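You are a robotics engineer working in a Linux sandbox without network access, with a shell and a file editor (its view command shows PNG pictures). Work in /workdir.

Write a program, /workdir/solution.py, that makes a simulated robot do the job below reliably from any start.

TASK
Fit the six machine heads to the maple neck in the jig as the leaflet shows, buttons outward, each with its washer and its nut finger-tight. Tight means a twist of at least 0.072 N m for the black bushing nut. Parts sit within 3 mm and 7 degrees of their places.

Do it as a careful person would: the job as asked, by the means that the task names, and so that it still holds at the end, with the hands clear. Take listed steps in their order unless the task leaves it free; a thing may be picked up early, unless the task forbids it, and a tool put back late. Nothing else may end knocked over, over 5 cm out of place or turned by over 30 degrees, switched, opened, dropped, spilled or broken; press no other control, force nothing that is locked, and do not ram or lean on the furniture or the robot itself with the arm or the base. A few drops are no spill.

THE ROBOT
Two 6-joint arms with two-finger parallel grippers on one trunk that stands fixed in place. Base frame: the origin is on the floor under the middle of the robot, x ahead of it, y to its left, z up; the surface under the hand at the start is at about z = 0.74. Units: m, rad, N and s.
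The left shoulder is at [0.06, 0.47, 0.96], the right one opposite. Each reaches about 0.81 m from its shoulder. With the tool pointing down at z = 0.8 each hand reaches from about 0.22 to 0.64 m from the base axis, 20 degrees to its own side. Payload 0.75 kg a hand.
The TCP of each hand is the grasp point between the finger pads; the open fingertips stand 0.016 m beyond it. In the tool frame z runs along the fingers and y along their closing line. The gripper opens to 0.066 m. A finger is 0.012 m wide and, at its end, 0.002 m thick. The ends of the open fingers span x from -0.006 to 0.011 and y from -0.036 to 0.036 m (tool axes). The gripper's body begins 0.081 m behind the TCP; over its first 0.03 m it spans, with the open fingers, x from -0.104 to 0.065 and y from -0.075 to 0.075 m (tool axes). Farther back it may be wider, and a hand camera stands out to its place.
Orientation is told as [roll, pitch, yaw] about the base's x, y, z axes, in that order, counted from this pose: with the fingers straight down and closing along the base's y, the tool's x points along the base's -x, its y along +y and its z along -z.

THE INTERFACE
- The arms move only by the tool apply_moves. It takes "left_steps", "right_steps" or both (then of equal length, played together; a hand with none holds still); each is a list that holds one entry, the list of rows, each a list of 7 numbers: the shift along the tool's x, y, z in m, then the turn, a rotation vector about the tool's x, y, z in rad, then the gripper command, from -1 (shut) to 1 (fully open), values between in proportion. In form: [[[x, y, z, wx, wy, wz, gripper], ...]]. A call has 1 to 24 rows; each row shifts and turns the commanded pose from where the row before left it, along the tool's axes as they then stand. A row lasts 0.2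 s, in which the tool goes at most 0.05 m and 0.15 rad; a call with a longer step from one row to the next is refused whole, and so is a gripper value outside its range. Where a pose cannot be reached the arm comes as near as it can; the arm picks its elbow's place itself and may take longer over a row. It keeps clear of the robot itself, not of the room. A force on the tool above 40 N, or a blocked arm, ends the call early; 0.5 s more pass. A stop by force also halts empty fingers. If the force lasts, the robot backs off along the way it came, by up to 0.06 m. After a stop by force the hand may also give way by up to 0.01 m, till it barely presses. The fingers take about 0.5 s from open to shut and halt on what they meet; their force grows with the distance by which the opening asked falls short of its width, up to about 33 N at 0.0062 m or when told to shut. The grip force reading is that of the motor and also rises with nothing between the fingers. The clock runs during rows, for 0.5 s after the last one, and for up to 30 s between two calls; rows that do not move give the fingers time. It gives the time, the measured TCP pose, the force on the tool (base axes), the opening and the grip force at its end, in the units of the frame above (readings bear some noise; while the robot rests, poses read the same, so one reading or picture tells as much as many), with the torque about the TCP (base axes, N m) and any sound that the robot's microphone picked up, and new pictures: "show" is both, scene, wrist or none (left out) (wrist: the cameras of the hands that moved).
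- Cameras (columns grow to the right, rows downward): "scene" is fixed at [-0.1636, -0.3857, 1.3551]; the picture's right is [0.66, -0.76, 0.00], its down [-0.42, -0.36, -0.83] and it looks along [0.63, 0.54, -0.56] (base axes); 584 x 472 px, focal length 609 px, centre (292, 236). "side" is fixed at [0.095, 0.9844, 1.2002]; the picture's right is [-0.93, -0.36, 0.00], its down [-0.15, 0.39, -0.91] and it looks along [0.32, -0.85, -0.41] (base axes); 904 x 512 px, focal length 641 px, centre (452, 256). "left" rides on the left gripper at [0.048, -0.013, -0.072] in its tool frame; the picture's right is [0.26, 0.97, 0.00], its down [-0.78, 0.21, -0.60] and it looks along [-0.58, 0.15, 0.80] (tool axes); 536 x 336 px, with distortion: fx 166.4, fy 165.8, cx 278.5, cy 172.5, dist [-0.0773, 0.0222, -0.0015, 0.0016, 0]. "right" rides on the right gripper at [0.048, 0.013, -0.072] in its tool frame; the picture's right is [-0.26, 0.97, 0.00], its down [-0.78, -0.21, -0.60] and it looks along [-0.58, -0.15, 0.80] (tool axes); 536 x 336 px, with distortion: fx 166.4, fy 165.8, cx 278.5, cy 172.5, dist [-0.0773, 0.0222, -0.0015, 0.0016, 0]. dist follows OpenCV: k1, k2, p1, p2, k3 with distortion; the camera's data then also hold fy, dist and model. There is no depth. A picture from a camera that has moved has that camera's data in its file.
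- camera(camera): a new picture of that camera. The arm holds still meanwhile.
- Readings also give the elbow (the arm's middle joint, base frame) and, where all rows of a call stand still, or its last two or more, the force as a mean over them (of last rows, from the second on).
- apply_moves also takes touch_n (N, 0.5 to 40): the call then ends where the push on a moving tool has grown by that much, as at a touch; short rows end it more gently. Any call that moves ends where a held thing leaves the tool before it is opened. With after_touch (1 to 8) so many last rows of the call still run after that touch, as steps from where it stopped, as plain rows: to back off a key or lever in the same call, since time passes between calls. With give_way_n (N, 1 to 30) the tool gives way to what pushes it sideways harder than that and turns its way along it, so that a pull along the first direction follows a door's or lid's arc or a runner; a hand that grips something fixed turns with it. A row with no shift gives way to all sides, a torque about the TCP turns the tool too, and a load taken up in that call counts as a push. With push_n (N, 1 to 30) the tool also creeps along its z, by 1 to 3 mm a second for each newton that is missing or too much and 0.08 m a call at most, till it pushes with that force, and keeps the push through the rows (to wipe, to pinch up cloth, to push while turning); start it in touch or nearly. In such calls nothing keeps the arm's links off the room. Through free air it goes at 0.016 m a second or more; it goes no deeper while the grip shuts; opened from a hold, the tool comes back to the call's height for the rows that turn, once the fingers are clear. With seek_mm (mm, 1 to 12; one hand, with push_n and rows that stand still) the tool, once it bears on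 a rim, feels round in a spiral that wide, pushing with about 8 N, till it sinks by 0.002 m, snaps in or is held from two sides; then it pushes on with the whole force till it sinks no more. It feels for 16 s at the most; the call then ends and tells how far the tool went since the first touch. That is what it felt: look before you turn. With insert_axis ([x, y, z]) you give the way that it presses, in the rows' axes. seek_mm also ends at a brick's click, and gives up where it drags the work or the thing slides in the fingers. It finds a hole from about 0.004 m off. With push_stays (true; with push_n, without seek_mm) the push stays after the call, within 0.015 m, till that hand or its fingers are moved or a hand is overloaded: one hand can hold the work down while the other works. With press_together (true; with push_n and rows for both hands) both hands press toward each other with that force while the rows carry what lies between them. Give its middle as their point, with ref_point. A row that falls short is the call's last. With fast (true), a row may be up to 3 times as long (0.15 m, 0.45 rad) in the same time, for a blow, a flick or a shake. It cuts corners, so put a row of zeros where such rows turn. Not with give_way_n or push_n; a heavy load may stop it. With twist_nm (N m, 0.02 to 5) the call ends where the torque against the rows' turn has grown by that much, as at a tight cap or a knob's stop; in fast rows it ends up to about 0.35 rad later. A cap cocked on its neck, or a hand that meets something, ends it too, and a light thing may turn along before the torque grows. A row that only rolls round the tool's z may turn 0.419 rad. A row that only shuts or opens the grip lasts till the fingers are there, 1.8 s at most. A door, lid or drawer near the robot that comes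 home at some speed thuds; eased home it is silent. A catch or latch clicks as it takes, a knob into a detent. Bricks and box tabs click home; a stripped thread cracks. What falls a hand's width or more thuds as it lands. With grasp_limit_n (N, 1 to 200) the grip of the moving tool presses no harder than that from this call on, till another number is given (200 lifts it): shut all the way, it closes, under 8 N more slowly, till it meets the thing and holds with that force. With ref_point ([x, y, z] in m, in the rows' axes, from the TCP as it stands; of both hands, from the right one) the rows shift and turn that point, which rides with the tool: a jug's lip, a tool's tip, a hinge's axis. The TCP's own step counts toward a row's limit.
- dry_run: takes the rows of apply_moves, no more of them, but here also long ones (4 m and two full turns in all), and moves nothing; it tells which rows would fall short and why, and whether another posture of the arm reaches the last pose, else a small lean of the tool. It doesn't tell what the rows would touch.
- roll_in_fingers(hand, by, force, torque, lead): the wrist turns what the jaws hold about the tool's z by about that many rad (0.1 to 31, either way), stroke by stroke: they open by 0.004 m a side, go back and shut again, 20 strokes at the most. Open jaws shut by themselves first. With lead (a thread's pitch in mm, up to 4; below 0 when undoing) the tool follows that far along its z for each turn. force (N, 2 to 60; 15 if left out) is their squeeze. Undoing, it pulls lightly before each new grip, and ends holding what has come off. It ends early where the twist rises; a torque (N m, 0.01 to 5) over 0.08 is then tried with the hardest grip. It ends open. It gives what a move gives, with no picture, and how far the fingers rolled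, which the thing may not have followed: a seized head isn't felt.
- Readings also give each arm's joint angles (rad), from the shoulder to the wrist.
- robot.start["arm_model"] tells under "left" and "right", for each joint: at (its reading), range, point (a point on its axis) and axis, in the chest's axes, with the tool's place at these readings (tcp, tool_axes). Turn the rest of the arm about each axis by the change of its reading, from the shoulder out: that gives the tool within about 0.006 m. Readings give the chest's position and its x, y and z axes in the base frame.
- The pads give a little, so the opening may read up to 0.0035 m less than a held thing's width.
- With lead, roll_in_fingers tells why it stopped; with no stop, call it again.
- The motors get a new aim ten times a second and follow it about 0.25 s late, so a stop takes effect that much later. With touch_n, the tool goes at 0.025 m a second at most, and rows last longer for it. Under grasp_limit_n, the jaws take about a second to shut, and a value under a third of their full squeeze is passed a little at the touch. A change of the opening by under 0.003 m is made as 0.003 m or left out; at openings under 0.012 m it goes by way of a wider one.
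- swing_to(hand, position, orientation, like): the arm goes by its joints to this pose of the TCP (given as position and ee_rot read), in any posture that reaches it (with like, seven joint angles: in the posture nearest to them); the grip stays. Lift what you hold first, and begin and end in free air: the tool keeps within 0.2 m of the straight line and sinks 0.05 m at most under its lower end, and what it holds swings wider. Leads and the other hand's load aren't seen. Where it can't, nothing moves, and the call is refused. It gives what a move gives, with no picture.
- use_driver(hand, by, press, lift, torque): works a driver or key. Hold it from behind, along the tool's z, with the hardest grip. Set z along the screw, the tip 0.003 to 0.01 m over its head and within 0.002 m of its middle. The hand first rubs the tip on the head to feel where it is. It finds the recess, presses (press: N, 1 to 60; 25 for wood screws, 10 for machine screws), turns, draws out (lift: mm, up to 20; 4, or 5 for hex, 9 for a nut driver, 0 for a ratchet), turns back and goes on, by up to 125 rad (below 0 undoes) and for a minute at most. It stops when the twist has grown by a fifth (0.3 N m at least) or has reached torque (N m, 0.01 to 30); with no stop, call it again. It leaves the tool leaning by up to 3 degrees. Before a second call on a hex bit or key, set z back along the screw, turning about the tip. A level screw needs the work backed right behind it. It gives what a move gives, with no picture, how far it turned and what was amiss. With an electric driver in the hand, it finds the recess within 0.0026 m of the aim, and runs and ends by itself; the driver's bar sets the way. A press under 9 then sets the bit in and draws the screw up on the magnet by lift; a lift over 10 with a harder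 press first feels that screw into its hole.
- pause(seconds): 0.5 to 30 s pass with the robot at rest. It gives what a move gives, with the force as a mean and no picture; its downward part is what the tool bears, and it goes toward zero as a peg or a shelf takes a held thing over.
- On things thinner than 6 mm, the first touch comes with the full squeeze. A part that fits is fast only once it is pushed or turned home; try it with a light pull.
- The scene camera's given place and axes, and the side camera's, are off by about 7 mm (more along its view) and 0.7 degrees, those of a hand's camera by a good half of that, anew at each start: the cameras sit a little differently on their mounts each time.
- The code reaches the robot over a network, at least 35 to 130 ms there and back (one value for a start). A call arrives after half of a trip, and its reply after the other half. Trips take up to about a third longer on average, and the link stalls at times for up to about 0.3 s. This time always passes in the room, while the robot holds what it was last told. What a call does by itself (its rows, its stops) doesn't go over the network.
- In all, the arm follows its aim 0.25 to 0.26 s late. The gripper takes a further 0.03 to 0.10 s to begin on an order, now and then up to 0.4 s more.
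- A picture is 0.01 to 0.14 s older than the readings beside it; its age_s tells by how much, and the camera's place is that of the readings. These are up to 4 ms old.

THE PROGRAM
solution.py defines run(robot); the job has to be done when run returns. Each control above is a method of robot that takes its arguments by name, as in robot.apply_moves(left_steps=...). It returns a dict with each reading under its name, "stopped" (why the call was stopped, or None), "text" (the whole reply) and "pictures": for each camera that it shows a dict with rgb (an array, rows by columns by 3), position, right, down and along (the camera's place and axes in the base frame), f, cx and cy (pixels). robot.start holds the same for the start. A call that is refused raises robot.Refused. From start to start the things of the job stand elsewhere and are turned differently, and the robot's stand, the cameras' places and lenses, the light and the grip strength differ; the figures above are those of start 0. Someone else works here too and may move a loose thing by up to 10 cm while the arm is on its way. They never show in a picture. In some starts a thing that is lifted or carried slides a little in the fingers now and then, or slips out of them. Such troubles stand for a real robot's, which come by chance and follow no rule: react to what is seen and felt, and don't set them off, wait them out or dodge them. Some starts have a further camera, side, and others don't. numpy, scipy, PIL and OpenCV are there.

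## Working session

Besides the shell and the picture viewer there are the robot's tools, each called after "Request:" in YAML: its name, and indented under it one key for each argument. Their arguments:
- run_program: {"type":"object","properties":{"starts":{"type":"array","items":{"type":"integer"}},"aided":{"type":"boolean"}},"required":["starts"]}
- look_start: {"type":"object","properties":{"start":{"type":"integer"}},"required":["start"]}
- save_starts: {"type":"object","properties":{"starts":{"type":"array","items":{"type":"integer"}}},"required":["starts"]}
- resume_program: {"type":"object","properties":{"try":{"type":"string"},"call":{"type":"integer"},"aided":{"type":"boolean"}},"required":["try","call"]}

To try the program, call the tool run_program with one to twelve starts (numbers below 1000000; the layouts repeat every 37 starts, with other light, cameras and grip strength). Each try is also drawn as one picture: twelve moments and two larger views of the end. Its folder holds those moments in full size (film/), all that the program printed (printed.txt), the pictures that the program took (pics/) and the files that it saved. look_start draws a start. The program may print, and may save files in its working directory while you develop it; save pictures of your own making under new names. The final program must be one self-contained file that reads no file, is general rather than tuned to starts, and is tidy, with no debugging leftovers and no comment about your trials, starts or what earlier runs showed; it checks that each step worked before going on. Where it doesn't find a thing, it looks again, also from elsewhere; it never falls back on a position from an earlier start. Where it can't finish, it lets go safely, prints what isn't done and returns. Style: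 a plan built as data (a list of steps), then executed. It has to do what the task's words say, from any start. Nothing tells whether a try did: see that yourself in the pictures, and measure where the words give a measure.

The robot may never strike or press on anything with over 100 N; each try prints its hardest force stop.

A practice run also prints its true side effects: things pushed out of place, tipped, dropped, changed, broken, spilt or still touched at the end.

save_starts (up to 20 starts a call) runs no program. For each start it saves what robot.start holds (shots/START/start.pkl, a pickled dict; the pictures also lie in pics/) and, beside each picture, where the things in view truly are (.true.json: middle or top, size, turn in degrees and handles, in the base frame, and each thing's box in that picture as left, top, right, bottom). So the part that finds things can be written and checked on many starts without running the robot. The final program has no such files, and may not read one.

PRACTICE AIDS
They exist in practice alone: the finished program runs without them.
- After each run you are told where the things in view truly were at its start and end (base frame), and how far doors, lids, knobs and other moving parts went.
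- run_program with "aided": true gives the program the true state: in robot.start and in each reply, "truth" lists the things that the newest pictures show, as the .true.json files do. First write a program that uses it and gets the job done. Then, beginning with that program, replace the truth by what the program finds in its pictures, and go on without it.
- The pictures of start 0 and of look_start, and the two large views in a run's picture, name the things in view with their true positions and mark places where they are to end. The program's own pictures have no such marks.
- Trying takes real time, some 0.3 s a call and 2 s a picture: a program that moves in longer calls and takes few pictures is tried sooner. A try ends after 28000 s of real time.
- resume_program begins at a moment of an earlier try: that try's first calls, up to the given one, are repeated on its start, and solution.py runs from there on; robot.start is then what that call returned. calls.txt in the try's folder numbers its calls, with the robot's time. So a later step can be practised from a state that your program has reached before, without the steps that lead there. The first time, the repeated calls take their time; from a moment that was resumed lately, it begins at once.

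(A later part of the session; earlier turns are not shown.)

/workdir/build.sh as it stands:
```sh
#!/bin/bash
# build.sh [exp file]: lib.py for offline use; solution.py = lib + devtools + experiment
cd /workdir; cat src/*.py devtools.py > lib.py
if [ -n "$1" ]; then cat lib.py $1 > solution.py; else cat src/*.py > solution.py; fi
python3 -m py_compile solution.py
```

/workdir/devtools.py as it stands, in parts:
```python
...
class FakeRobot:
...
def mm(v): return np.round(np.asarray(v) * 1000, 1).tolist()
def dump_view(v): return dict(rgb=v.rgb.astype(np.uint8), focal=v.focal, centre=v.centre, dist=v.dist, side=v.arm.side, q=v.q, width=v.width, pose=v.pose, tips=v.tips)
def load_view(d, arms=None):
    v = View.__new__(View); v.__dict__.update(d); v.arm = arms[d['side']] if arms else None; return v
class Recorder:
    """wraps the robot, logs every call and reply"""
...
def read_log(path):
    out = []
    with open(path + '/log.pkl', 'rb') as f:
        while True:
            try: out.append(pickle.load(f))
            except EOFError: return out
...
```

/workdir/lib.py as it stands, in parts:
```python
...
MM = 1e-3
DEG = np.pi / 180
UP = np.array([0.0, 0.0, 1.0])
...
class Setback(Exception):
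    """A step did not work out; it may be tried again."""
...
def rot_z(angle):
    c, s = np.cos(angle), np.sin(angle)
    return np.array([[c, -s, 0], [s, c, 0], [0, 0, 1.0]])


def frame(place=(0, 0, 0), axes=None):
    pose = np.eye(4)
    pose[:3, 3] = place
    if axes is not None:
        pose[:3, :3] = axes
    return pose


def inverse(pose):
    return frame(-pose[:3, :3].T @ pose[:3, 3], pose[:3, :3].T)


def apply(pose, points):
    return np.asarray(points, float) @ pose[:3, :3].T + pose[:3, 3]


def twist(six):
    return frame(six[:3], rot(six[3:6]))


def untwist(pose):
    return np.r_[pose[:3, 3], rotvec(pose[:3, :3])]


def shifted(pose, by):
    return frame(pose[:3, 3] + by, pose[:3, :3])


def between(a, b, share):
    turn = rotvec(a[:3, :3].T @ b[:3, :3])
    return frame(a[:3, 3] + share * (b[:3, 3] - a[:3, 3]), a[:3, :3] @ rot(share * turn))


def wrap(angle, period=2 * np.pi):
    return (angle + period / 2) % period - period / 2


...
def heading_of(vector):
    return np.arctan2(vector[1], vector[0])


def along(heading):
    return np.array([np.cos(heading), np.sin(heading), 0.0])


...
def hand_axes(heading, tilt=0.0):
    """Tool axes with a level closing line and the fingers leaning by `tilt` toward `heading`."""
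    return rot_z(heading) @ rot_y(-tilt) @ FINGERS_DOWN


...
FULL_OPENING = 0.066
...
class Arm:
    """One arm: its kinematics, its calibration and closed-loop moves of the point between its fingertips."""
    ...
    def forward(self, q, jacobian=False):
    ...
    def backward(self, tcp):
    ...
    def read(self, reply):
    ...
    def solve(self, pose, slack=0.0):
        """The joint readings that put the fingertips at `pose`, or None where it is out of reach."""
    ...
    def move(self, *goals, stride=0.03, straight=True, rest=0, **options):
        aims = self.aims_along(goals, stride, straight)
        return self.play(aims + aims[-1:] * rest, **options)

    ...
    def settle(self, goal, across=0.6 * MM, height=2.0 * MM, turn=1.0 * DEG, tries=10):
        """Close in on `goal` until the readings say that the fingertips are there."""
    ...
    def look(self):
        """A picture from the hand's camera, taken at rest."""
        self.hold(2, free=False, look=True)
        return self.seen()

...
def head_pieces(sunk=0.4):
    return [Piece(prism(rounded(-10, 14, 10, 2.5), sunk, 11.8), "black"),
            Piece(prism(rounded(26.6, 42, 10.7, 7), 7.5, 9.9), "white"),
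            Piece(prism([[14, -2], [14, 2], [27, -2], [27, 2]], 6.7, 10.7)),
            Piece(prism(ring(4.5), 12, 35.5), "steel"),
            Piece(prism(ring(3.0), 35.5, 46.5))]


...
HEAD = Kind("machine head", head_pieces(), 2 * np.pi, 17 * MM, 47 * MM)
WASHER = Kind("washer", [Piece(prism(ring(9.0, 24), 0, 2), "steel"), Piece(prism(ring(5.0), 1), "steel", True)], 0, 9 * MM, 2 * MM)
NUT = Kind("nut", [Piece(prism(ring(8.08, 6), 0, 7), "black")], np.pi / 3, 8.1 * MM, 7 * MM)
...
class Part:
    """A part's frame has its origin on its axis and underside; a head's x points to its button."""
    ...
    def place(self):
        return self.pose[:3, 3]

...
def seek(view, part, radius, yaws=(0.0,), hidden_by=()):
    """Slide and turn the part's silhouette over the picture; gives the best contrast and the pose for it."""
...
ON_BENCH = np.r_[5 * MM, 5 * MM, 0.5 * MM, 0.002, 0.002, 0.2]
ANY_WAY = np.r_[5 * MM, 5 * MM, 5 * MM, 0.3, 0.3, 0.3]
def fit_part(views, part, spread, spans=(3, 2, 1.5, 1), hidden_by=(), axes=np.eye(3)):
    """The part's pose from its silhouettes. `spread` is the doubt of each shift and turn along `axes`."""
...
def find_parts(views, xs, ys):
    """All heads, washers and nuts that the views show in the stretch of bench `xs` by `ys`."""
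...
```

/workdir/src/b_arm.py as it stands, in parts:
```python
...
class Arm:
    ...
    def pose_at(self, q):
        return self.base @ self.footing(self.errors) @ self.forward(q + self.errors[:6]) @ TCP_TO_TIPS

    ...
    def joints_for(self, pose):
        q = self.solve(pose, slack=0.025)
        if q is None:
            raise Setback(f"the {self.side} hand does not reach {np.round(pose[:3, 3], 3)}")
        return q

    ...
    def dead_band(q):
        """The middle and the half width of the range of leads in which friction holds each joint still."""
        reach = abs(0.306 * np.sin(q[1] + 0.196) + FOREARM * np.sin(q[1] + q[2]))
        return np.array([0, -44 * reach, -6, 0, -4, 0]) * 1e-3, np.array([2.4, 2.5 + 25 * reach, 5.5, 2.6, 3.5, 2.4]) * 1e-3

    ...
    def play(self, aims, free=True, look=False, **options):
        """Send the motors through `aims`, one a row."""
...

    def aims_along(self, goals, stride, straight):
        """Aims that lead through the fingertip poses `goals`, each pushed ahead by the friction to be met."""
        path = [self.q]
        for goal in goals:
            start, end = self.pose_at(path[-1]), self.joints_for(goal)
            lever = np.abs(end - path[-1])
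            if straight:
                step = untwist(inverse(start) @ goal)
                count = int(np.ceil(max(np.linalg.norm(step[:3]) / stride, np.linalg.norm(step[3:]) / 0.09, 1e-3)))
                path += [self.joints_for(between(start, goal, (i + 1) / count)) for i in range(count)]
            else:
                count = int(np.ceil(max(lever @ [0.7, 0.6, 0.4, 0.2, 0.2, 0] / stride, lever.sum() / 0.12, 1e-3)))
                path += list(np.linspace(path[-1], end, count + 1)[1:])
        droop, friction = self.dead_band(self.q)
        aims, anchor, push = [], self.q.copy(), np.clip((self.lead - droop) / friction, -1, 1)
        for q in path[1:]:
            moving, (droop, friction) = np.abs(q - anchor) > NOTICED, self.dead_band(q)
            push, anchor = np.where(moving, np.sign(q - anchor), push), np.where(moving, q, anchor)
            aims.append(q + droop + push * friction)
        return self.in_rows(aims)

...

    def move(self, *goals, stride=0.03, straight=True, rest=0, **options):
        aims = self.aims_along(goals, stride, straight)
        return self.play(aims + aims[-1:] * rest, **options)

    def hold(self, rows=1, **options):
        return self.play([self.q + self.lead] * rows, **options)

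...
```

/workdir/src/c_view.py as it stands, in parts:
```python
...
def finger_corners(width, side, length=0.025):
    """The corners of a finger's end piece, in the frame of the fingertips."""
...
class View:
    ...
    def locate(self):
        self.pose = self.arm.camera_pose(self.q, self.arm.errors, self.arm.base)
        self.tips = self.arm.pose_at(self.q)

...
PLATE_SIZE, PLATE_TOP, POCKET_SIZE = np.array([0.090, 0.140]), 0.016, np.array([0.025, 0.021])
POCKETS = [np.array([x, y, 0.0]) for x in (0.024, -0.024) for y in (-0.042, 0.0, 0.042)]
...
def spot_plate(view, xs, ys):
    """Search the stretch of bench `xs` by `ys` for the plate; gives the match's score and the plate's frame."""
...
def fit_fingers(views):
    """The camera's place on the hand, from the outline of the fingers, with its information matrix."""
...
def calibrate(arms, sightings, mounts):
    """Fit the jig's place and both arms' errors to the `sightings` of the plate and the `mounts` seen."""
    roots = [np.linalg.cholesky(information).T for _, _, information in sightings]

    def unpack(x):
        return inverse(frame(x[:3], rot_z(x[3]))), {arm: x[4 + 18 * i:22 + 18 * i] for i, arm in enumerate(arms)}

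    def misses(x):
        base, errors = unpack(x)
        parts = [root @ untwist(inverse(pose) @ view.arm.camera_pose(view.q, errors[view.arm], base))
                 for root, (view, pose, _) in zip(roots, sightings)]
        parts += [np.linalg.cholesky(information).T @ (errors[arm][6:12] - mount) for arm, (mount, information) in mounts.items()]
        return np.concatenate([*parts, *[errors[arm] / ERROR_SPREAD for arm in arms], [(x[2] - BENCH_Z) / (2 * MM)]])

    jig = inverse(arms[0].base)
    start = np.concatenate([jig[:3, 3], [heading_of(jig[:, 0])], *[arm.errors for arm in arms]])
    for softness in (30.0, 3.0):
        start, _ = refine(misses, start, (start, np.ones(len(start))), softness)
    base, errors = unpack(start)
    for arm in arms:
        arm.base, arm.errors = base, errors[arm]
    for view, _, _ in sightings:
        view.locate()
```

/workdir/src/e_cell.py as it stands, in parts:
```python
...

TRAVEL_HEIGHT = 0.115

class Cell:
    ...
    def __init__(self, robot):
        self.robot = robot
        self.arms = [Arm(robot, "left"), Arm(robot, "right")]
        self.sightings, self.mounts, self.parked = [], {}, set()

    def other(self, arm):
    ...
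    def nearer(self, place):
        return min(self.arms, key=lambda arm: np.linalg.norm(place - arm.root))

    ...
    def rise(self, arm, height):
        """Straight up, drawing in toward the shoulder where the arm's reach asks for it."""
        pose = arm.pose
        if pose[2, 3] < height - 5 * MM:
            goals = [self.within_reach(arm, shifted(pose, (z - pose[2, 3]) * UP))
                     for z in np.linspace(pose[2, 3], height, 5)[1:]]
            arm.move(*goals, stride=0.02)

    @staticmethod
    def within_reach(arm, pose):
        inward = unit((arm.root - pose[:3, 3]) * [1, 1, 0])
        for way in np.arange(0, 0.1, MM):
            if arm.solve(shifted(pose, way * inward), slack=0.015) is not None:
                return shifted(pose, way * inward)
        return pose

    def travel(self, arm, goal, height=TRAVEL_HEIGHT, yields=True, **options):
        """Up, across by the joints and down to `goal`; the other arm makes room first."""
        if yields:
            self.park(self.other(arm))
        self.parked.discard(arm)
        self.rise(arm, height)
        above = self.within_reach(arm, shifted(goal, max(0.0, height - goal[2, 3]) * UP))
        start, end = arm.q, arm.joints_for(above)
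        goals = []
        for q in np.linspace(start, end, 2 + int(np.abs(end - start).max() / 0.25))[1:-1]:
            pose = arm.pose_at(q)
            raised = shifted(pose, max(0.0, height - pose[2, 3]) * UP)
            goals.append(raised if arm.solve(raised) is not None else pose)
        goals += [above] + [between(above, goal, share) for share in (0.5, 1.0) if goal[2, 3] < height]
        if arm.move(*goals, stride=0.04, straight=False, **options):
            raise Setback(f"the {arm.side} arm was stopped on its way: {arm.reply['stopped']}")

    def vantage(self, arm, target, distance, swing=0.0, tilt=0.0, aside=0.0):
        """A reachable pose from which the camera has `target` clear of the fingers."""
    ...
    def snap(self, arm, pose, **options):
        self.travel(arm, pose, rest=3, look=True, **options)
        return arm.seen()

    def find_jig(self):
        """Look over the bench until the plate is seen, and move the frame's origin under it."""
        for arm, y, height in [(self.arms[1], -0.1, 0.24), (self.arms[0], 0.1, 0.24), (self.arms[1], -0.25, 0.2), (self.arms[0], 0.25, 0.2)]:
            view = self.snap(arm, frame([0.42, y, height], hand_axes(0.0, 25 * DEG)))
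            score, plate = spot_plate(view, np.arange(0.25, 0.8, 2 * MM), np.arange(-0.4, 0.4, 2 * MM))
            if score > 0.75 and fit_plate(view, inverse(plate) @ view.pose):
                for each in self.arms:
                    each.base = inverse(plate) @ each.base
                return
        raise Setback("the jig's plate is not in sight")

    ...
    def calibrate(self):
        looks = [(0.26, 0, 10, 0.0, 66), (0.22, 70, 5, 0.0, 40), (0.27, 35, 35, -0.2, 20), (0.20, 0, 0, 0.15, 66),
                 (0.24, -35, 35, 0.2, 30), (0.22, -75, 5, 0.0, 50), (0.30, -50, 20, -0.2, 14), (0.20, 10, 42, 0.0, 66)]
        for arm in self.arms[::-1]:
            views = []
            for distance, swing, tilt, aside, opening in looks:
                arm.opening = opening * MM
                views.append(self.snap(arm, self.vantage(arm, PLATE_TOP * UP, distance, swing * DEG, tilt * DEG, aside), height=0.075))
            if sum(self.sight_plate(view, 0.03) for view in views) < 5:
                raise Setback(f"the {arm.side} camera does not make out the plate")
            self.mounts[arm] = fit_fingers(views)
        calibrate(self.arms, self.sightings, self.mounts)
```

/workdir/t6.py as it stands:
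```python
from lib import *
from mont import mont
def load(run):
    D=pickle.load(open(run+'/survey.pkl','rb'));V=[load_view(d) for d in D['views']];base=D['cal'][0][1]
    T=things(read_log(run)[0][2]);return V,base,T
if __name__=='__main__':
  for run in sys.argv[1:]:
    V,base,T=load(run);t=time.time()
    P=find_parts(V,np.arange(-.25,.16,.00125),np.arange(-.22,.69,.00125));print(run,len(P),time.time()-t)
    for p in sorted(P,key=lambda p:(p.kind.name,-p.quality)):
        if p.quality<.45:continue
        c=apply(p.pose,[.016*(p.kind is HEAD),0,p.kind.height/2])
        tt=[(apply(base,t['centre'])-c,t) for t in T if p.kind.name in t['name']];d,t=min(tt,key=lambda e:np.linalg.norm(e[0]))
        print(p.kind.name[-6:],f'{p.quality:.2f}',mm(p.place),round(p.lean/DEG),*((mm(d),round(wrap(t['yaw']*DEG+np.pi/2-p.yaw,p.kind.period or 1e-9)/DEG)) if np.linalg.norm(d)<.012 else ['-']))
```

```bash
cd /workdir && python3 - <<'EOF'
s=open('src/e_cell.py').read()
old=s[s.index("        for arm, y, height in"):s.index("            score, plate = spot_plate(view, np.arange(0.25")]
new='''        for (x, tilt), (arm, y) in itertools.product([(0.36, 8), (0.44, 22), (0.3, 0)], zip(self.arms[::-1], (-0.12, 0.12))):
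            view = self.snap(arm, frame([x, y, 0.25], hand_axes(0.0, tilt * DEG)))
'''
s=s.replace(old,new)
s=s.replace('''        self.sightings, self.mounts, self.parked = [], {}, set()''','''        self.sightings, self.mounts, self.parked = [], {}, set()
        self.views = []''')
s=s.replace('''            self.mounts[arm] = fit_fingers(views)
''','''            self.mounts[arm] = fit_fingers(views)
            self.views += views
''')
s=s.replace('''        calibrate(self.arms, self.sightings, self.mounts)
''','''        calibrate(self.arms, self.sightings, self.mounts)
        for view in self.views:
            view.locate()

    def look_at(self, place, distance=0.21, swing=0.0, arm=None):
        arm = arm or self.nearer(place)
        arm.opening = FULL_OPENING
        return self.snap(arm, self.vantage(arm, np.asarray(place, float), distance, swing), height=0.1)
''')
open('src/e_cell.py','w').write(s)
s=open('src/c_view.py').read()
s=s.replace('''    for view, _, _ in sightings:
        view.locate()
''','')
open('src/c_view.py','w').write(s)
EOF
cat > src/f_plan.py <<'EOF'

# ------------------------------------------------------------------------------------------ choosing grips

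def slab(x0, x1, y0, y1, top):
    return np.array([[x, y, top] for x in (x0, x1) for y in (y0, y1)])


BOARD_TOP, POCKET_FLOOR = 8 * MM, 12.5 * MM
FIXTURES = [slab(-0.043, 0.043, 0.07, 0.572, BOARD_TOP),       # the jig's board,
            slab(-0.051, 0.051, -0.077, 0.077, PLATE_TOP),     # its pocket plate
            slab(-0.041, 0.041, 0.514, 0.562, 0.026),          # and its heel rest
            slab(-0.170, -0.160, -0.108, 0.188, 8 * MM),       # the rail along the bench's front
            slab(-0.25, 0.3, 0.695, 0.84, 0.04)]               # the parts of another job


class Ground:
    """How high things stand on the bench, widened by a narrow, a fair and a wide margin."""
    STEP, CORNER, SHAPE = 1.5 * MM, np.array([-0.5, -0.45]), (580, 880)
    MARGINS, PRICES = (1.5 * MM, 4.5 * MM, 9 * MM), (np.inf, 2.5, 0.6)

    def __init__(self, blocks):
        heights = np.full(self.SHAPE, -1, np.float32)
        for block in sorted(blocks, key=lambda block: block[:, 2].max()):
            cv2.fillConvexPoly(heights, cv2.convexHull(self.cells(block)[:, ::-1].copy()), float(block[:, 2].max()))
        sizes = [2 * round(margin / self.STEP) + 1 for margin in self.MARGINS]
        self.levels = [cv2.dilate(heights, cv2.getStructuringElement(cv2.MORPH_ELLIPSE, (size, size))) for size in sizes]

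    def cells(self, points):
        return np.clip(np.round((points[:, :2] - self.CORNER) / self.STEP), 0, np.array(self.SHAPE) - 1).astype(np.int32)

    def crowding(self, points):
        cells = tuple(self.cells(points).T)
        for level, margin, price in zip(self.levels, self.MARGINS, self.PRICES):
            if (level[cells] + min(0.6 * margin, 2.5 * MM) > points[:, 2]).any():
                return price
        return 0.0


@functools.cache
def hand_points(*openings):
    """Points on the fingers, the gripper's face and the camera, in the frame of the fingertips."""
    points = [[x, y, -0.093] for x in np.linspace(-0.107, 0.063, 18) for y in np.linspace(-0.076, 0.076, 16)]
    points += [[0.055, y, -0.084] for y in np.linspace(-0.035, 0.035, 8)]
    for opening, side, back in itertools.product(openings, (-1, 1), np.array([0, 3, 7, 12, 18, 25, 33, 42, 52, 64, 78]) * MM):
        a, b, c, d = finger_corners(opening, side, back)[4:]
        count = 3 + int(back / 0.012)
        points += [*np.linspace(a, b, count), *np.linspace(c, d, count), *np.linspace(a, c, count)[1:-1], *np.linspace(b, d, count)[1:-1]]
    return np.array(points)


Grip = namedtuple("Grip", "opening width lowest")
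GRIPS = {HEAD.name: Grip(24 * MM, 7.8 * MM, 15.5 * MM), WASHER.name: Grip(27 * MM, 15.6 * MM, 0.0), NUT.name: Grip(25 * MM, 13 * MM, 1.0 * MM)}
HEADINGS, TILTS = np.arange(0, 360, 7.5) * DEG, np.arange(0, 49, 6) * DEG
TIP_HALF = 4.93 * MM
HOVER = 0.03


def grip_pose(kind, place, heading, tilt):
    """The fingertips' pose for taking a part that stands at `place`. Flat parts are taken with the tips' low corners."""
    back = {HEAD.name: 0.0, NUT.name: 0.4, WASHER.name: 0.75}[kind.name] * TIP_HALF * min(1.0, tilt / (18 * DEG))
    lift = GRIPS[kind.name].lowest + TIP_HALF * np.sin(tilt)
    return frame(place + lift * UP + back * np.cos(tilt) * along(heading), hand_axes(heading, tilt))


def strain(arm, pose):
    """How badly the arm is placed for fine work at `pose`."""
    q = arm.solve(pose)
    if q is None or arm.solve(shifted(pose, HOVER * UP)) is None:
        return np.inf
    return 5 * max(0.0, 0.7 - q[2]) + 3 * max(0.0, 0.5 - q[4]) + 0.1 * abs(q[5]) + 0.1 * abs(q[3]) + 4 * max(0.0, abs(q[5]) - 2.7)


def grip_costs(arm, kind, place, ground, headings=HEADINGS):
    """The cost of each tilt (rows) and heading (columns) of the hand at a part that stands at `place`."""
    grip, costs = GRIPS[kind.name], np.full((len(TILTS), len(headings)), np.inf)
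    points = hand_points(grip.opening, grip.width)
    for (i, tilt), (j, heading) in itertools.product(enumerate(TILTS), enumerate(headings)):
        pose = grip_pose(kind, place, heading, tilt)
        cost = strain(arm, pose)
        if cost < np.inf:
            costs[i, j] = cost + ground.crowding(apply(pose, points)) + 2.0 * tilt ** 2 + 0.5 * tilt
    return costs


Carry = namedtuple("Carry", "cost arm tilt heading target")
Carry.__doc__ = "Take a part with `arm` at this `tilt` and `heading`, and put it at the pose `target`."


def best_carry(arm, kind, pose, taking, target, leaving):
    """Join the costs of `taking` a part at `pose` and of `leaving` it at `target`."""
    turn = heading_of(target[:, 0]) - heading_of(pose[:, 0])
    if kind is HEAD:
        leaving = np.roll(leaving, -int(round(turn / HEADINGS[1])), axis=1)
        leaving = np.maximum(leaving, (np.roll(leaving, 1, axis=1) + np.roll(leaving, -1, axis=1)) / 2)
    else:
        leaving = leaving.min(1, keepdims=True)
    costs = taking + leaving
    if kind is NUT:
        costs = np.where(np.abs(wrap(HEADINGS - heading_of(pose[:, 0]), NUT.period)) <= HEADINGS[1] / 2 + 1e-9, costs, np.inf)
    i, j = np.unravel_index(costs.argmin(), costs.shape)
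    return Carry(costs[i, j], arm, TILTS[i], HEADINGS[j], target)

EOF
cat > src/g_job.py <<'EOF'

# ------------------------------------------------------------------------------------------------- the job

SEATS = [frame(pocket - np.sign(pocket[0]) * np.array([2 * MM, 0, 0]) + POCKET_FLOOR * UP, rot_z(0.0 if pocket[0] > 0 else np.pi))
         for pocket in POCKETS]
SURVEY = [(-0.13, 0.6), (-0.13, 0.44), (0.05, 0.4), (-0.13, 0.28), (0.05, 0.18), (-0.13, 0.12), (-0.13, -0.02), (-0.11, -0.14), (0.06, -0.12)]
BENCH_X, BENCH_Y = np.arange(-0.25, 0.17, 1.25 * MM), np.arange(-0.23, 0.69, 1.25 * MM)


def blocks_of(part):
    return [apply(part.pose, piece.corners) for piece in part.kind.pieces if not piece.hole]


class Job(Cell):
    """What is known of the parts, and the steps that fit them."""

    def __init__(self, robot):
        super().__init__(robot)
        self.loose, self.fitted, self.neck = [], {}, None

    def survey(self):
        self.views += [self.look_at([x, y, 0]) for x, y in SURVEY]
        self.loose = find_parts(self.views, BENCH_X, BENCH_Y)

    def ground(self, without=None):
        trunk = apply(self.arms[0].base, slab(-0.1, 0.175, -0.7, 0.7, 0.84))
        parts = [part for part in self.loose + list(self.fitted.values()) if part is not without]
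        return Ground(FIXTURES + [trunk] + [block for part in parts for block in blocks_of(part)])

    def relocate(self, part, view, radius=7 * MM):
        score, pose = seek(view, part, radius, (-0.1, 0.0, 0.1) if part.kind.period else (0.0,))
        found = fit_part([view], Part(part.kind, pose), ON_BENCH * [1, 1, 2, 1, 1, 1])
        if found.quality < 0.55:
            raise Setback(f"the {part.kind.name} is not where it was")
        part.pose, part.quality = found.pose, found.quality

    def take(self, part, carry):
        """Pick the part up; gives its pose in the frame of the fingertips."""
        arm, kind, grip, yaw = carry.arm, part.kind, GRIPS[part.kind.name], part.yaw
        floor = part.place[2] if part.place[2] > 5 * MM else 0.0

        def goal():
            heading = carry.heading + (wrap(part.yaw - yaw) if kind is HEAD else wrap(part.yaw - carry.heading, kind.period) if kind is NUT else 0)
            return grip_pose(kind, np.r_[part.place[:2], floor], heading, carry.tilt)

        arm.opening = grip.opening
        above = self.snap(arm, shifted(goal(), (HOVER + 8 * MM * (kind is HEAD)) * UP))
        self.relocate(part, above)
        log('hover', mm(part.place), round(part.quality, 2))
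        arm.move(shifted(goal(), HOVER * UP - 4 * MM * UP), stride=0.01)
        arm.settle(shifted(goal(), HOVER * UP - 4 * MM * UP), across=1.5 * MM, height=4 * MM, turn=2 * DEG)
        arm.move(shifted(goal(), 3 * MM * UP), stride=0.006)
        arm.settle(shifted(goal(), 2 * MM * UP), across=0.8 * MM, height=1.5 * MM)
        near = arm.look()
        found = fit_part([above, near], part, ON_BENCH * [0.3, 0.3, 2, 1, 1, 0.2], spans=(2, 1.5, 1))
        log('near', mm(found.place - part.place), round(found.quality, 2))
        part.pose = found.pose
        arm.move(goal(), stride=0.002, free=False)
        width = arm.grip(0.0)
        held = inverse(arm.pose) @ part.pose
        log('gripped', mm(width), mm(arm.pose[:3, 3] - goal()[:3, 3]), mm(held[:3, 3]))
        held[1, 3] = 0.0
        if abs(width - grip.width) > 2 * MM:
            arm.grip(grip.opening)
            raise Setback(f"the fingers missed the {kind.name}")
        self.loose.remove(part)
        return held

    def in_hand(self, arm, kind, held, view):
        """The held part's pose in the frame of the fingertips, as the view shows it."""
        fingers = [apply(view.tips, finger_corners(view.width, side, 0.04)) for side in (-1, 1)]
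        part = fit_part([view], Part(kind, view.tips @ held), np.r_[0.4, 0.1, 0.4, 10, 20, 20] * MM, axes=view.tips[:3, :3], hidden_by=fingers)
        log('in hand', mm(untwist(inverse(held) @ inverse(view.tips) @ part.pose)), round(part.quality, 2))
        return inverse(view.tips) @ part.pose, part.quality

    def seat_head(self, index):
        seat, options = SEATS[index], []
        for arm in self.arms:
            leaving = grip_costs(arm, HEAD, seat[:3, 3], self.ground())
            for head in [part for part in self.loose if part.kind is HEAD]:
                taking = grip_costs(arm, HEAD, head.place * [1, 1, 0], self.ground(without=head))
                options.append((best_carry(arm, HEAD, head.pose, taking, seat, leaving), head))
        carry, head = min(options, key=lambda option: option[0].cost)
        log('carry', index, round(carry.cost, 1), carry.arm.side, round(carry.tilt / DEG), round(carry.heading / DEG), mm(head.place))
        arm = carry.arm
        held = self.take(head, carry)
        view = self.snap(arm, shifted(seat @ inverse(held), 0.02 * UP))
        held, _ = self.in_hand(arm, HEAD, held, view)
        goal = seat @ inverse(held)
        arm.move(shifted(goal, 8 * MM * UP), stride=0.004)
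        arm.settle(shifted(goal, 7 * MM * UP), across=0.45 * MM, turn=0.7 * DEG)
        miss = lambda: mm(untwist(inverse(seat) @ arm.pose @ held) * [1, 1, 1, .0573, .0573, .0573])
        log('above', miss())
        arm.move(shifted(goal, -2 * MM * UP), stride=0.002, free=False)
        log('down', miss())
        for radius in (1.0 * MM, 1.6 * MM, 2.2 * MM):
            if (arm.pose @ held)[2, 3] < POCKET_FLOOR + 1.5 * MM:
                break
            turns = np.linspace(0, 4 * np.pi, 20)
            arm.move(*[shifted(seat @ frame(axes=rot_z(2 * DEG * np.sin(1.5 * t))) @ inverse(held), radius * along(t) - 3 * MM * UP) for t in turns], shifted(goal, -2 * MM * UP), free=False)
            log('wiggled', miss())
        self.in_hand(arm, HEAD, held, arm.look())
        arm.grip(GRIPS[HEAD.name].opening)
        head.pose = seat
        self.fitted[HEAD.name, index] = head
        low = arm.look()
        self.rise(arm, 0.075)
        seen = fit_part([low, arm.look()], Part(HEAD._replace(pieces=head_pieces(3.5)), seat), ANY_WAY)
        log('seated?', mm(untwist(inverse(seat) @ seen.pose) * [1, 1, 1, .0573, .0573, .0573]), round(seen.quality, 2))
EOF
cat >> devtools.py <<'EOF'
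ROBOT=[None]
def log(*a): print(f"[{getattr(ROBOT[0],'n',0)}]",*a)
def record(robot):
    if not isinstance(robot,Replay): robot=Recorder(robot)
    ROBOT[0]=robot; return robot
def save_state(job,name):
    d=dict(cal=[(a.errors,a.base,a.lead,a.opening) for a in job.arms],loose=[(p.kind.name,p.pose) for p in job.loose],fitted={k:p.pose for k,p in job.fitted.items()},neck=job.neck,parked=[a.side for a in job.parked],model=job.robot.start['arm_model'],n=ROBOT[0].n)
    pickle.dump(d,open(name+'.pkl','wb'));log('saved',name)
def load_state(robot,path):
    d=pickle.load(open(path,'rb'));robot.start.setdefault('arm_model',d['model']);job=Job(robot);K={k.name:k for k in(HEAD,WASHER,NUT)}
    for a,c in zip(job.arms,d['cal']):a.errors,a.base,a.lead,a.opening=c
    job.loose=[Part(K[k],p) for k,p in d['loose']];job.fitted={k:Part(K[k[0]],p) for k,p in d['fitted'].items()};job.neck=d['neck'];job.parked={a for a in job.arms if a.side in d['parked']}
    return job
EOF
cat > exp.py <<'EOF'
def run(robot):
    j=Job(record(robot));j.find_jig();j.calibrate();j.survey();log([sum(p.kind is k for p in j.loose) for k in(HEAD,WASHER,NUT)]);save_state(j,'surveyed')
    pickle.dump(dict(views=[dump_view(v) for v in j.views],cal=[(a.errors,a.base) for a in j.arms]),open('survey.pkl','wb'))
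    for i in range(6):
        j.seat_head(i);save_state(j,f'head{i}')
    j.look_at([0,0,.02]);j.look_at([0,0,.02],swing=-1);save_state(j,'heads')
EOF
./build.sh exp.py && cat > t10.py <<'EOF'
from t6 import *
run='runs/009_start26';D=pickle.load(open(run+'/survey.pkl','rb'));j=Job(FakeRobot(read_log(run)[0][2]))
for a,(e,b) in zip(j.arms,D['cal']):a.errors,a.base=e,b
j.loose=find_parts([load_view(d) for d in D['views']],BENCH_X,BENCH_Y);t=time.time()
for index in range(6):
  seat=SEATS[index];o=[]
  for arm in j.arms:
    leaving=grip_costs(arm,HEAD,seat[:3,3],j.ground())
    for head in [p for p in j.loose if p.kind is HEAD]:
        c=best_carry(arm,HEAD,head.pose,grip_costs(arm,HEAD,head.place*[1,1,0],j.ground(without=head)),seat,leaving);o.append(f'{c.cost:.1f}/{c.tilt/DEG:.0f}')
  print(index,*o,round(time.time()-t,1))
EOF
python3 t10.py
```

```text
0 3.4/36 2.6/36 3.5/36 3.0/30 2.7/36 2.7/36 inf/0 inf/0 inf/0 inf/0 inf/0 1.9/24 0.9
1 2.1/24 1.5/24 2.1/24 1.5/24 1.5/24 1.4/24 inf/0 inf/0 inf/0 inf/0 inf/0 inf/0 1.8
2 1.1/18 1.0/18 1.1/18 1.0/18 1.0/18 1.0/18 inf/0 inf/0 inf/0 inf/0 inf/0 inf/0 2.7
3 2.7/30 1.8/24 2.5/30 2.1/30 2.1/30 1.5/24 inf/0 inf/0 inf/0 inf/0 inf/0 1.3/24 3.5
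4 1.6/18 1.1/18 1.8/18 1.3/18 1.0/18 0.9/18 inf/0 inf/0 inf/0 inf/0 inf/0 1.3/24 4.4
5 0.3/6 0.5/6 0.8/6 0.8/12 0.2/6 0.2/6 inf/0 inf/0 inf/0 inf/0 inf/0 1.3/24 5.3
```

Request:
run_program:
  starts: [0]
  aided: true

```text
start 0: the program crashed; ended at 249 s after 62 calls; force stops 0; side effects: nt tuner5 is still touched; picture: runs/010_start0/film.png
truly, at the start (base frame, m): maple guitar neck middle [0.592, 0.18, 0.753], turned -90.0 degrees; black machine head middle [0.371, 0.18, 0.763], turned -167.0 degrees; steel washer middle [0.286, 0.175, 0.741], turned 82.0 degrees; black machine head middle [0.343, 0.553, 0.763], turned -58.0 degrees; steel washer middle [0.332, 0.098, 0.741], turned 90.0 degrees; black machine head middle [0.335, 0.483, 0.763], turned 79.0 degrees; steel washer middle [0.37, -0.048, 0.741], turned 105.0 degrees; black machine head middle [0.323, 0.3, 0.763], turned -69.0 degrees; steel washer middle [0.372, -0.113, 0.741], turned 55.0 degrees; black machine head middle [0.337, 0.412, 0.763], turned -165.0 degrees; steel washer middle [0.281, 0.013, 0.741], turned 95.0 degrees; black machine head middle [0.373, 0.043, 0.763], turned 131.0 degrees; steel washer middle [0.314, -0.106, 0.741], turned 92.0 degrees; black bushing nut middle [0.328, 0.155, 0.743], turned -115.0 degrees; black bushing nut middle [0.383, 0.237, 0.743], turned -56.0 degrees; black bushing nut middle [0.381, 0.106, 0.743], turned 37.0 degrees
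truly, at the end (base frame, m): maple guitar neck middle [0.592, 0.18, 0.753], turned -90.0 degrees; black machine head middle [0.371, 0.18, 0.763], turned -167.0 degrees; steel washer middle [0.286, 0.175, 0.741], turned 82.0 degrees; black machine head middle [0.343, 0.553, 0.763], turned -58.0 degrees; steel washer middle [0.332, 0.098, 0.741], turned 90.0 degrees; black machine head middle [0.335, 0.483, 0.763], turned 79.0 degrees; steel washer middle [0.37, -0.048, 0.741], turned 105.0 degrees; black machine head middle [0.323, 0.3, 0.763], turned -69.0 degrees; steel washer middle [0.372, -0.113, 0.741], turned 55.0 degrees; black machine head middle [0.337, 0.412, 0.763], turned -165.0 degrees; steel washer middle [0.281, 0.013, 0.741], turned 95.0 degrees; black machine head middle [0.374, 0.044, 0.864], turned 131.0 degrees; steel washer middle [0.314, -0.106, 0.741], turned 92.0 degrees; black bushing nut middle [0.328, 0.155, 0.743], turned -115.0 degrees; black bushing nut middle [0.383, 0.237, 0.743], turned -56.0 degrees; black bushing nut middle [0.381, 0.106, 0.743], turned 37.0 degrees
[53] [6, 6, 6]
[53] saved surveyed
[53] carry 0 1.6 right 12 7 [-77.0, 98.5, 0.5]
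[55] hover [-76.7, 98.2, -0.8] 0.97
[59] near [-0.0, -0.1, -0.0] 0.91
[61] gripped 7.8 [1.1, -1.6, -2.2] [4.0, 1.8, 14.7]
Traceback (most recent call last):
  File "solution.py", line 1149, in run
    j.seat_head(i);save_state(j,f'head{i}')
    ~~~~~~~~~~~^^^
  File "solution.py", line 1064, in seat_head
    view = self.snap(arm, shifted(seat @ inverse(held), 0.02 * UP))
  File "solution.py", line 832, in snap
    self.travel(arm, pose, rest=3, look=True, **options)
    ~~~~~~~~~~~^^^^^^^^^^^^^^^^^^^^^^^^^^^^^^^^^^^^^^^^^
  File "solution.py", line 814, in travel
    if arm.move(*goals, stride=0.04, straight=False, **options):
       ~~~~~~~~^^^^^^^^^^^^^^^^^^^^^^^^^^^^^^^^^^^^^^^^^^^^^^^^
  File "solution.py", line 281, in move
    aims = self.aims_along(goals, stride, straight)
  File "solution.py", line 252, in aims_along
    start, end = self.pose_at(path[-1]), self.joints_for(goal)
                                         ~~~~~~~~~~~~~~~^^^^^^
  File "solution.py", line 207, in joints_for
    raise Setback(f"the {self.side} hand does not reach {np.round(pose[:3, 3], 3)}")
<run_path>.Setback: the right hand does not reach [-0.1  0.1  0.1]
```

```bash
cd /workdir; cat runs/010_start0/printed.txt | head -60
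```

```text
[53] [6, 6, 6]
[53] saved surveyed
[53] carry 0 1.6 right 12 7 [-77.0, 98.5, 0.5]
[55] hover [-76.7, 98.2, -0.8] 0.97
[59] near [-0.0, -0.1, -0.0] 0.91
[61] gripped 7.8 [1.1, -1.6, -2.2] [4.0, 1.8, 14.7]
Traceback (most recent call last):
  File "solution.py", line 1149, in run
    j.seat_head(i);save_state(j,f'head{i}')
    ~~~~~~~~~~~^^^
  File "solution.py", line 1064, in seat_head
    view = self.snap(arm, shifted(seat @ inverse(held), 0.02 * UP))
  File "solution.py", line 832, in snap
    self.travel(arm, pose, rest=3, look=True, **options)
    ~~~~~~~~~~~^^^^^^^^^^^^^^^^^^^^^^^^^^^^^^^^^^^^^^^^^
  File "solution.py", line 814, in travel
    if arm.move(*goals, stride=0.04, straight=False, **options):
       ~~~~~~~~^^^^^^^^^^^^^^^^^^^^^^^^^^^^^^^^^^^^^^^^^^^^^^^^
  File "solution.py", line 281, in move
    aims = self.aims_along(goals, stride, straight)
  File "solution.py", line 252, in aims_along
    start, end = self.pose_at(path[-1]), self.joints_for(goal)
                                         ~~~~~~~~~~~~~~~^^^^^^
  File "solution.py", line 207, in joints_for
    raise Setback(f"the {self.side} hand does not reach {np.round(pose[:3, 3], 3)}")
<run_path>.Setback: the right hand does not reach [-0.1  0.1  0.1]
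```

```bash
cd /workdir; cat > t3.py <<'EOF'
from lib import *
L=read_log(sys.argv[1]);s=L[0][2];side=sys.argv[4]
if 'arm_model' not in s: s['arm_model']=pickle.load(open('shots/0/start.pkl','rb'))['arm_model']
a=Arm(FakeRobot(s),side);f=lambda v:' '.join(f'{x*1e3:6.1f}' for x in np.clip(v,-.999,.999))
for i,(n,kw,r) in enumerate(L[1:int(sys.argv[3])+1],1):
    if n!='apply_moves' or side+'_steps' not in kw: continue
    T=np.eye(4)
    for row in kw[side+'_steps'][0]: T=T@twist(np.array(row[:6]))
    q0=a.q;p0=a.forward(q0);a.read(r);p1=a.forward(a.q);qc=a.backward(p0@T)
    if i>=int(sys.argv[2]): print(f"{i:3d} {len(kw[side+'_steps'][0]):2d} cmd {f((p0@T-p0)[:3,3])} got {f((p1-p0)[:3,3])} | dcmd {f(qc-q0) if qc is not None else None} | dq {f(a.q-q0)}",r[side+'_ft_force'],r['stopped'] or '')
print(np.round(a.q,2).tolist())
EOF
python3 t3.py runs/010_start0 55 61 right;python3 t3.py runs/010_start0 62 62 right
```

```text
 55  8 cmd   -0.4   -1.4  -63.3 got    1.0    1.2  -56.7 | dcmd   -0.9   -7.3  225.6   -4.4 -213.3   38.0 | dq   -1.3   -5.4  200.6   -2.7 -200.7   44.0 [2.3, 3.4, 2.6] 
 56  2 cmd    2.4   -2.6  -13.4 got    0.1   -1.6  -15.5 | dcmd   -5.3   10.9   23.1   -1.8  -30.6    8.4 | dq   -1.5    7.3   37.4   -2.0  -42.5    6.5 [2.5, 3.3, 2.9] 
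 57  4 cmd   -0.4   -0.1  -22.5 got    0.3   -1.3  -23.2 | dcmd    0.3   31.1   13.6   -2.3  -42.9    8.6 | dq   -1.4   34.8    8.2   -2.2  -35.9    6.8 [-3.3, -6.1, 2.5] 
 58  1 cmd   -0.4    3.3    5.1 got    0.2    0.6    0.0 | dcmd   -0.0   -7.7   -2.1    9.7   -4.2   -2.1 | dq   -1.9   -0.3   -0.2    6.4   -3.5   -1.4 [-4.2, -5.8, 1.4] 
 59  2 cmd    0.0    0.0    0.0 got    0.1    0.0    0.0 | dcmd    0.0   -0.0    0.0   -0.0   -0.0    0.0 | dq   -0.1    0.3   -0.7   -0.0    0.2   -0.1 [-4.1, -7.0, 1.5] 
 60  1 cmd   -1.3   -1.5   -6.8 got    0.6   -0.3   -2.9 | dcmd    4.3   11.2    1.6  -11.6   -1.7    5.6 | dq   -0.2    5.2   -0.3   -3.1   -4.5    0.9 [-7.2, -13.0, 2.2] 
 61  1 cmd    0.0    0.0    0.0 got    0.1   -0.9   -0.8 | dcmd    0.0   -0.0    0.0   -0.0   -0.0    0.0 | dq    0.2    3.3   -3.6   -3.1    5.0    1.0 [-8.5, -17.5, 2.0] 
[1.08, 1.18, 0.58, -0.23, 1.28, 1.01]
 62  8 cmd    1.3    0.6  101.0 got    0.6    2.9  100.5 | dcmd   -2.9   14.9 -369.5   14.1  351.5  -70.8 | dq    1.7  -13.5 -309.3    8.8  311.3  -59.7 [-0.2, -0.8, 0.8] 
[1.08, 1.17, 0.27, -0.23, 1.59, 0.95]
```

```bash
cd /workdir; python3 - <<'EOF'
s=open('src/b_arm.py').read()
old=s[s.index("    def aims_along("):s.index("        droop, friction = self.dead_band(self.q)\n        aims, anchor")]
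new='''    def line(self, goals, stride, start=None):
        """Joint readings along straight lines through the fingertip poses `goals`."""
        path = [self.q if start is None else start]
        for goal in goals:
            first, start, last = path[-1], self.pose_at(path[-1]), self.joints_for(goal)
            step = untwist(inverse(start) @ goal)
            count = int(np.ceil(max(np.linalg.norm(step[:3]) / stride, np.linalg.norm(step[3:]) / 0.1, 1e-3)))
            for share in np.arange(1, count + 1) / count:
                q = self.solve(between(start, goal, share), slack=0.025)
                path.append(first + share * (last - first) if q is None else q)
        return path[1:]

    def arc(self, end, height):
        """Joint readings on the joints' direct way to `end`, kept above `height`."""
        lever, path = np.abs(end - self.q), []
        count = int(np.ceil(max(lever @ [0.6, 0.5, 0.3, 0.15, 0.15, 0] / 0.045, lever[3:].sum() / 0.13, 1e-3)))
        for q in np.linspace(self.q, end, count + 1)[1:]:
            pose = self.pose_at(q)
            raised = self.solve(shifted(pose, max(0.0, height - pose[2, 3]) * UP))
            path.append(q if raised is None or np.abs(raised - q).max() > 0.8 else raised)
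        return path

    def aims_along(self, path):
        """Aims that lead through the joint readings `path`, each pushed ahead by the friction to be met."""
'''
s=s.replace(old,new).replace('''        for q in path[1:]:
            moving,''','''        for q in path:
            moving,''')
old=s[s.index("    def move(self"):s.index("    def hold(")]
new='''    def follow(self, path, rest=0, **options):
        aims = self.aims_along(path)
        return self.play(aims + aims[-1:] * rest, **options)

    def move(self, *goals, stride=0.03, **options):
        return self.follow(self.line(goals, stride), **options)

'''
s=s.replace(old,new)
open('src/b_arm.py','w').write(s)
s=open('src/e_cell.py').read()
old=s[s.index("        start, end = arm.q, arm.joints_for(above)"):s.index("            raise Setback(f\"the {arm.side} arm was stopped")]
new='''        path = arm.arc(arm.joints_for(above), height - 5 * MM)
        if goal[2, 3] < height:
            path += path[-1:] + arm.line([goal], 0.02, start=path[-1])
        if arm.follow(path, **options):
'''
s=s.replace(old,new)
s=s.replace("slack=0.015) is not None","slack=-0.02) is not None")
s=s.replace('''            goals = [self.within_reach(arm, shifted(pose, (z - pose[2, 3]) * UP))
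                     for z in np.linspace(pose[2, 3], height, 5)[1:]]
            arm.move(*goals, stride=0.02)''','''            first = shifted(pose, min(HOVER, height - pose[2, 3]) * UP)
            arm.move(self.within_reach(arm, first, 0.02), self.within_reach(arm, shifted(pose, (height - pose[2, 3]) * UP)), stride=0.02)''')
s=s.replace("def within_reach(arm, pose):","def within_reach(arm, pose, slack=-0.02):").replace("slack=-0.02) is not None","slack) is not None")
s=s.replace("TRAVEL_HEIGHT = 0.115","TRAVEL_HEIGHT, HOVER = 0.115, 0.03")
open('src/e_cell.py','w').write(s)
s=open('src/f_plan.py').read()
s=s.replace("HOVER = 0.03\n","")
s=s.replace("return 5 * max(0.0, 0.7 - q[2]) +","return 5 * max(0.0, 0.7 - q[2]) + 8 * max(0.0, q[1] - 1.08) +")
open('src/f_plan.py','w').write(s)
s=open('src/g_job.py').read()
old=s[s.index("        arm.move(shifted(goal(), HOVER * UP - 4"):s.index("        near = arm.look()")]
new='''        for height in (HOVER - 5 * MM, 10 * MM, 4 * MM):
            arm.move(shifted(goal(), height * UP), stride=0.005)
            log('  glide', mm(arm.pose[:3, 3] - goal()[:3, 3] - height * UP))
        arm.move(goal(), stride=0.002, free=False)
        log('  glide', mm(arm.pose[:3, 3] - goal()[:3, 3]))
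'''
s=s.replace(old,new).replace('''        arm.move(goal(), stride=0.002, free=False)
        width''','''        width''')
open('src/g_job.py','w').write(s)
EOF
cat > exp.py <<'EOF'
def run(robot):
    j=load_state(record(robot),'/workdir/runs/010_start0/surveyed.pkl')
    for i in range(6):
        j.seat_head(i);save_state(j,f'head{i}')
    j.look_at([0,0,.02]);j.look_at([0,0,.02],swing=-1);save_state(j,'heads')
EOF
./build.sh exp.py; sed -n 50,56p runs/010_start0/calls.txt
```

```text
50 210.7 s apply_moves
51 214.7 s apply_moves
52 220.2 s apply_moves
53 221.4 s apply_moves
54 239.1 s apply_moves
55 241.3 s apply_moves
56 242.3 s apply_moves
```

Request:
resume_program:
  try: "010_start0"
  call: 53
  aided: true

```text
start 0: the program ran to its end; ended at 496 s after 162 calls; force stops 0; side effects: none; picture: runs/011_start0/film.png
truly, at the start (base frame, m): maple guitar neck middle [0.592, 0.18, 0.753], turned -90.0 degrees; black machine head middle [0.371, 0.18, 0.763], turned -167.0 degrees; steel washer middle [0.286, 0.175, 0.741], turned 82.0 degrees; black machine head middle [0.343, 0.553, 0.763], turned -58.0 degrees; steel washer middle [0.332, 0.098, 0.741], turned 90.0 degrees; black machine head middle [0.335, 0.483, 0.763], turned 79.0 degrees; steel washer middle [0.37, -0.048, 0.741], turned 105.0 degrees; black machine head middle [0.323, 0.3, 0.763], turned -69.0 degrees; steel washer middle [0.372, -0.113, 0.741], turned 55.0 degrees; black machine head middle [0.337, 0.412, 0.763], turned -165.0 degrees; steel washer middle [0.281, 0.013, 0.741], turned 95.0 degrees; black machine head middle [0.373, 0.043, 0.763], turned 131.0 degrees; steel washer middle [0.314, -0.106, 0.741], turned 92.0 degrees; black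 bushing nut middle [0.328, 0.155, 0.743], turned -115.0 degrees; black bushing nut middle [0.383, 0.237, 0.743], turned -56.0 degrees; black bushing nut middle [0.381, 0.106, 0.743], turned 37.0 degrees
truly, at the end (base frame, m): maple guitar neck middle [0.592, 0.18, 0.753], turned -90.0 degrees; black machine head middle [0.5, -0.087, 0.775], turned -90.0 degrees; steel washer middle [0.286, 0.175, 0.741], turned 82.0 degrees; black machine head middle [0.424, -0.045, 0.775], turned 91.0 degrees; steel washer middle [0.332, 0.098, 0.741], turned 90.0 degrees; black machine head middle [0.499, -0.045, 0.775], turned -90.0 degrees; steel washer middle [0.37, -0.048, 0.741], turned 105.0 degrees; black machine head middle [0.425, -0.003, 0.775], turned 90.0 degrees; steel washer middle [0.372, -0.113, 0.741], turned 55.0 degrees; black machine head middle [0.425, -0.087, 0.775], turned 90.0 degrees; steel washer middle [0.281, 0.013, 0.741], turned 95.0 degrees; black machine head middle [0.499, -0.003, 0.775], turned -91.0 degrees; steel washer middle [0.314, -0.106, 0.741], turned 92.0 degrees; black bushing nut middle [0.328, 0.155, 0.743], turned -115.0 degrees; black bushing nut middle [0.383, 0.237, 0.743], turned -56.0 degrees; black bushing nut middle [0.381, 0.106, 0.743], turned 37.0 degrees

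[44] in hand [0.1, 0.0, 0.3, -1.3, 5.0, -0.9] 0.92
[48] seated? [-0.6, 0.4, -0.6, 1.2, 1.0, -0.6] 0.72
[48] saved head1
[48] carry 2 1.0 left 18 180 [-77.0, 98.5, 0.5]
[51] hover [-77.6, 98.2, -0.2] 0.92
[52]   glide [0.4, 0.7, 0.3]
[53]   glide [-1.0, 1.8, -1.6]
[54]   glide [-0.5, 0.8, -0.7]
[55]   glide [-0.3, 0.5, 0.1]
[56] near [-0.2, -0.2, -0.4] 0.9
[57] gripped 7.8 [0.7, -0.7, -0.5] [4.7, -0.7, 16.6]
[60] in hand [-0.3, 0.4, -0.1, -9.4, 7.5, 15.8] 0.37
[70] above [0.4, -0.2, 7.2, -0.2, 0.2, -0.2]
[71] down [-0.2, 0.3, -0.5, 0.1, -0.1, -0.0]
[72] in hand [0.4, -0.2, 0.8, -3.0, 13.8, 12.0] 0.56
[76] seated? [-0.5, 0.7, -0.4, 1.5, 0.0, -0.4] 0.83
[76] saved head2
[76] carry 3 1.8 left 24 52 [-128.9, 472.9, -0.7]
[79] hover [-128.9, 472.4, -0.3] 0.86
[80]   glide [-1.4, -0.3, -1.7]
[81]   glide [-0.1, -0.5, -1.4]
[82]   glide [0.2, -0.8, -0.7]
[83]   glide [-0.0, -0.5, -0.9]
[84] near [-0.1, 0.0, 0.2] 0.72
[85] gripped 7.6 [1.6, -0.4, -0.9] [7.4, 1.5, 15.0]
[88] in hand [-0.4, 0.3, 0.1, 25.0, 0.6, -17.8] 0.81
[99] above [0.6, -0.3, 6.7, 0.1, -0.4, -0.1]
[100] down [-0.4, -0.3, -0.5, -0.2, 0.1, -0.2]
[101] in hand [-0.3, 0.4, 0.8, 24.1, 27.3, -10.0] 0.9
[105] seated? [-0.6, 0.4, -1.4, 2.3, -0.0, -0.5] 0.76
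[105] saved head3
[105] carry 4 1.0 left 18 150 [-133.3, 589.3, 0.9]
[108] hover [-133.5, 589.3, -0.3] 0.95
[109]   glide [0.2, -0.9, -2.1]
[110]   glide [0.9, -1.4, -1.3]
[111]   glide [0.3, -0.3, -0.6]
[112]   glide [2.1, -0.5, -0.8]
[113] near [-0.0, 0.2, -0.4] 0.8
[114] gripped 7.8 [1.7, -0.8, -1.1] [3.3, 0.2, 16.5]
[117] in hand [-0.1, 0.0, -0.0, 18.0, -0.7, 1.8] 0.87
[119] above [-0.1, -0.3, 6.2, 0.0, -0.1, 0.1]
[120] down [-0.3, -0.1, -0.4, 0.1, -0.1, 0.1]
[121] in hand [-0.2, 0.4, 0.7, 14.4, 18.0, -8.0] 0.9
[125] seated? [-0.4, 0.2, -1.3, 2.0, 1.1, 1.0] 0.8
[125] saved head4
[125] carry 5 0.6 left 6 180 [-153.9, 338.9, 1.1]
[128] hover [-154.0, 338.7, 0.2] 0.96
[129]   glide [0.9, -0.3, 1.6]
[130]   glide [-0.1, 0.2, 0.7]
[131]   glide [-1.1, 1.0, -0.2]
[132]   glide [0.8, -1.3, 0.8]
[133] near [-0.1, -0.1, -0.2] 0.89
[134] gripped 7.6 [0.5, -0.8, 0.5] [1.1, -0.9, 16.4]
[137] in hand [0.1, -0.1, 0.2, 7.8, -2.4, -15.1] 0.76
[148] above [-0.3, 0.9, 9.4, 0.3, 0.3, -0.4]
[149] down [-1.2, 1.4, 2.8, 0.2, 0.2, 0.1]
[150] wiggled [-1.6, 2.6, 3.4, 0.3, 0.4, 0.3]
[151] wiggled [-1.0, 0.7, -0.3, -0.1, -0.1, 0.5]
[152] in hand [0.3, -0.2, 0.1, 0.7, -6.4, -26.5] 0.88
[156] seated? [0.3, 0.4, -2.4, 0.3, -4.0, -0.5] 0.84
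[156] saved head5
[162] saved heads
```

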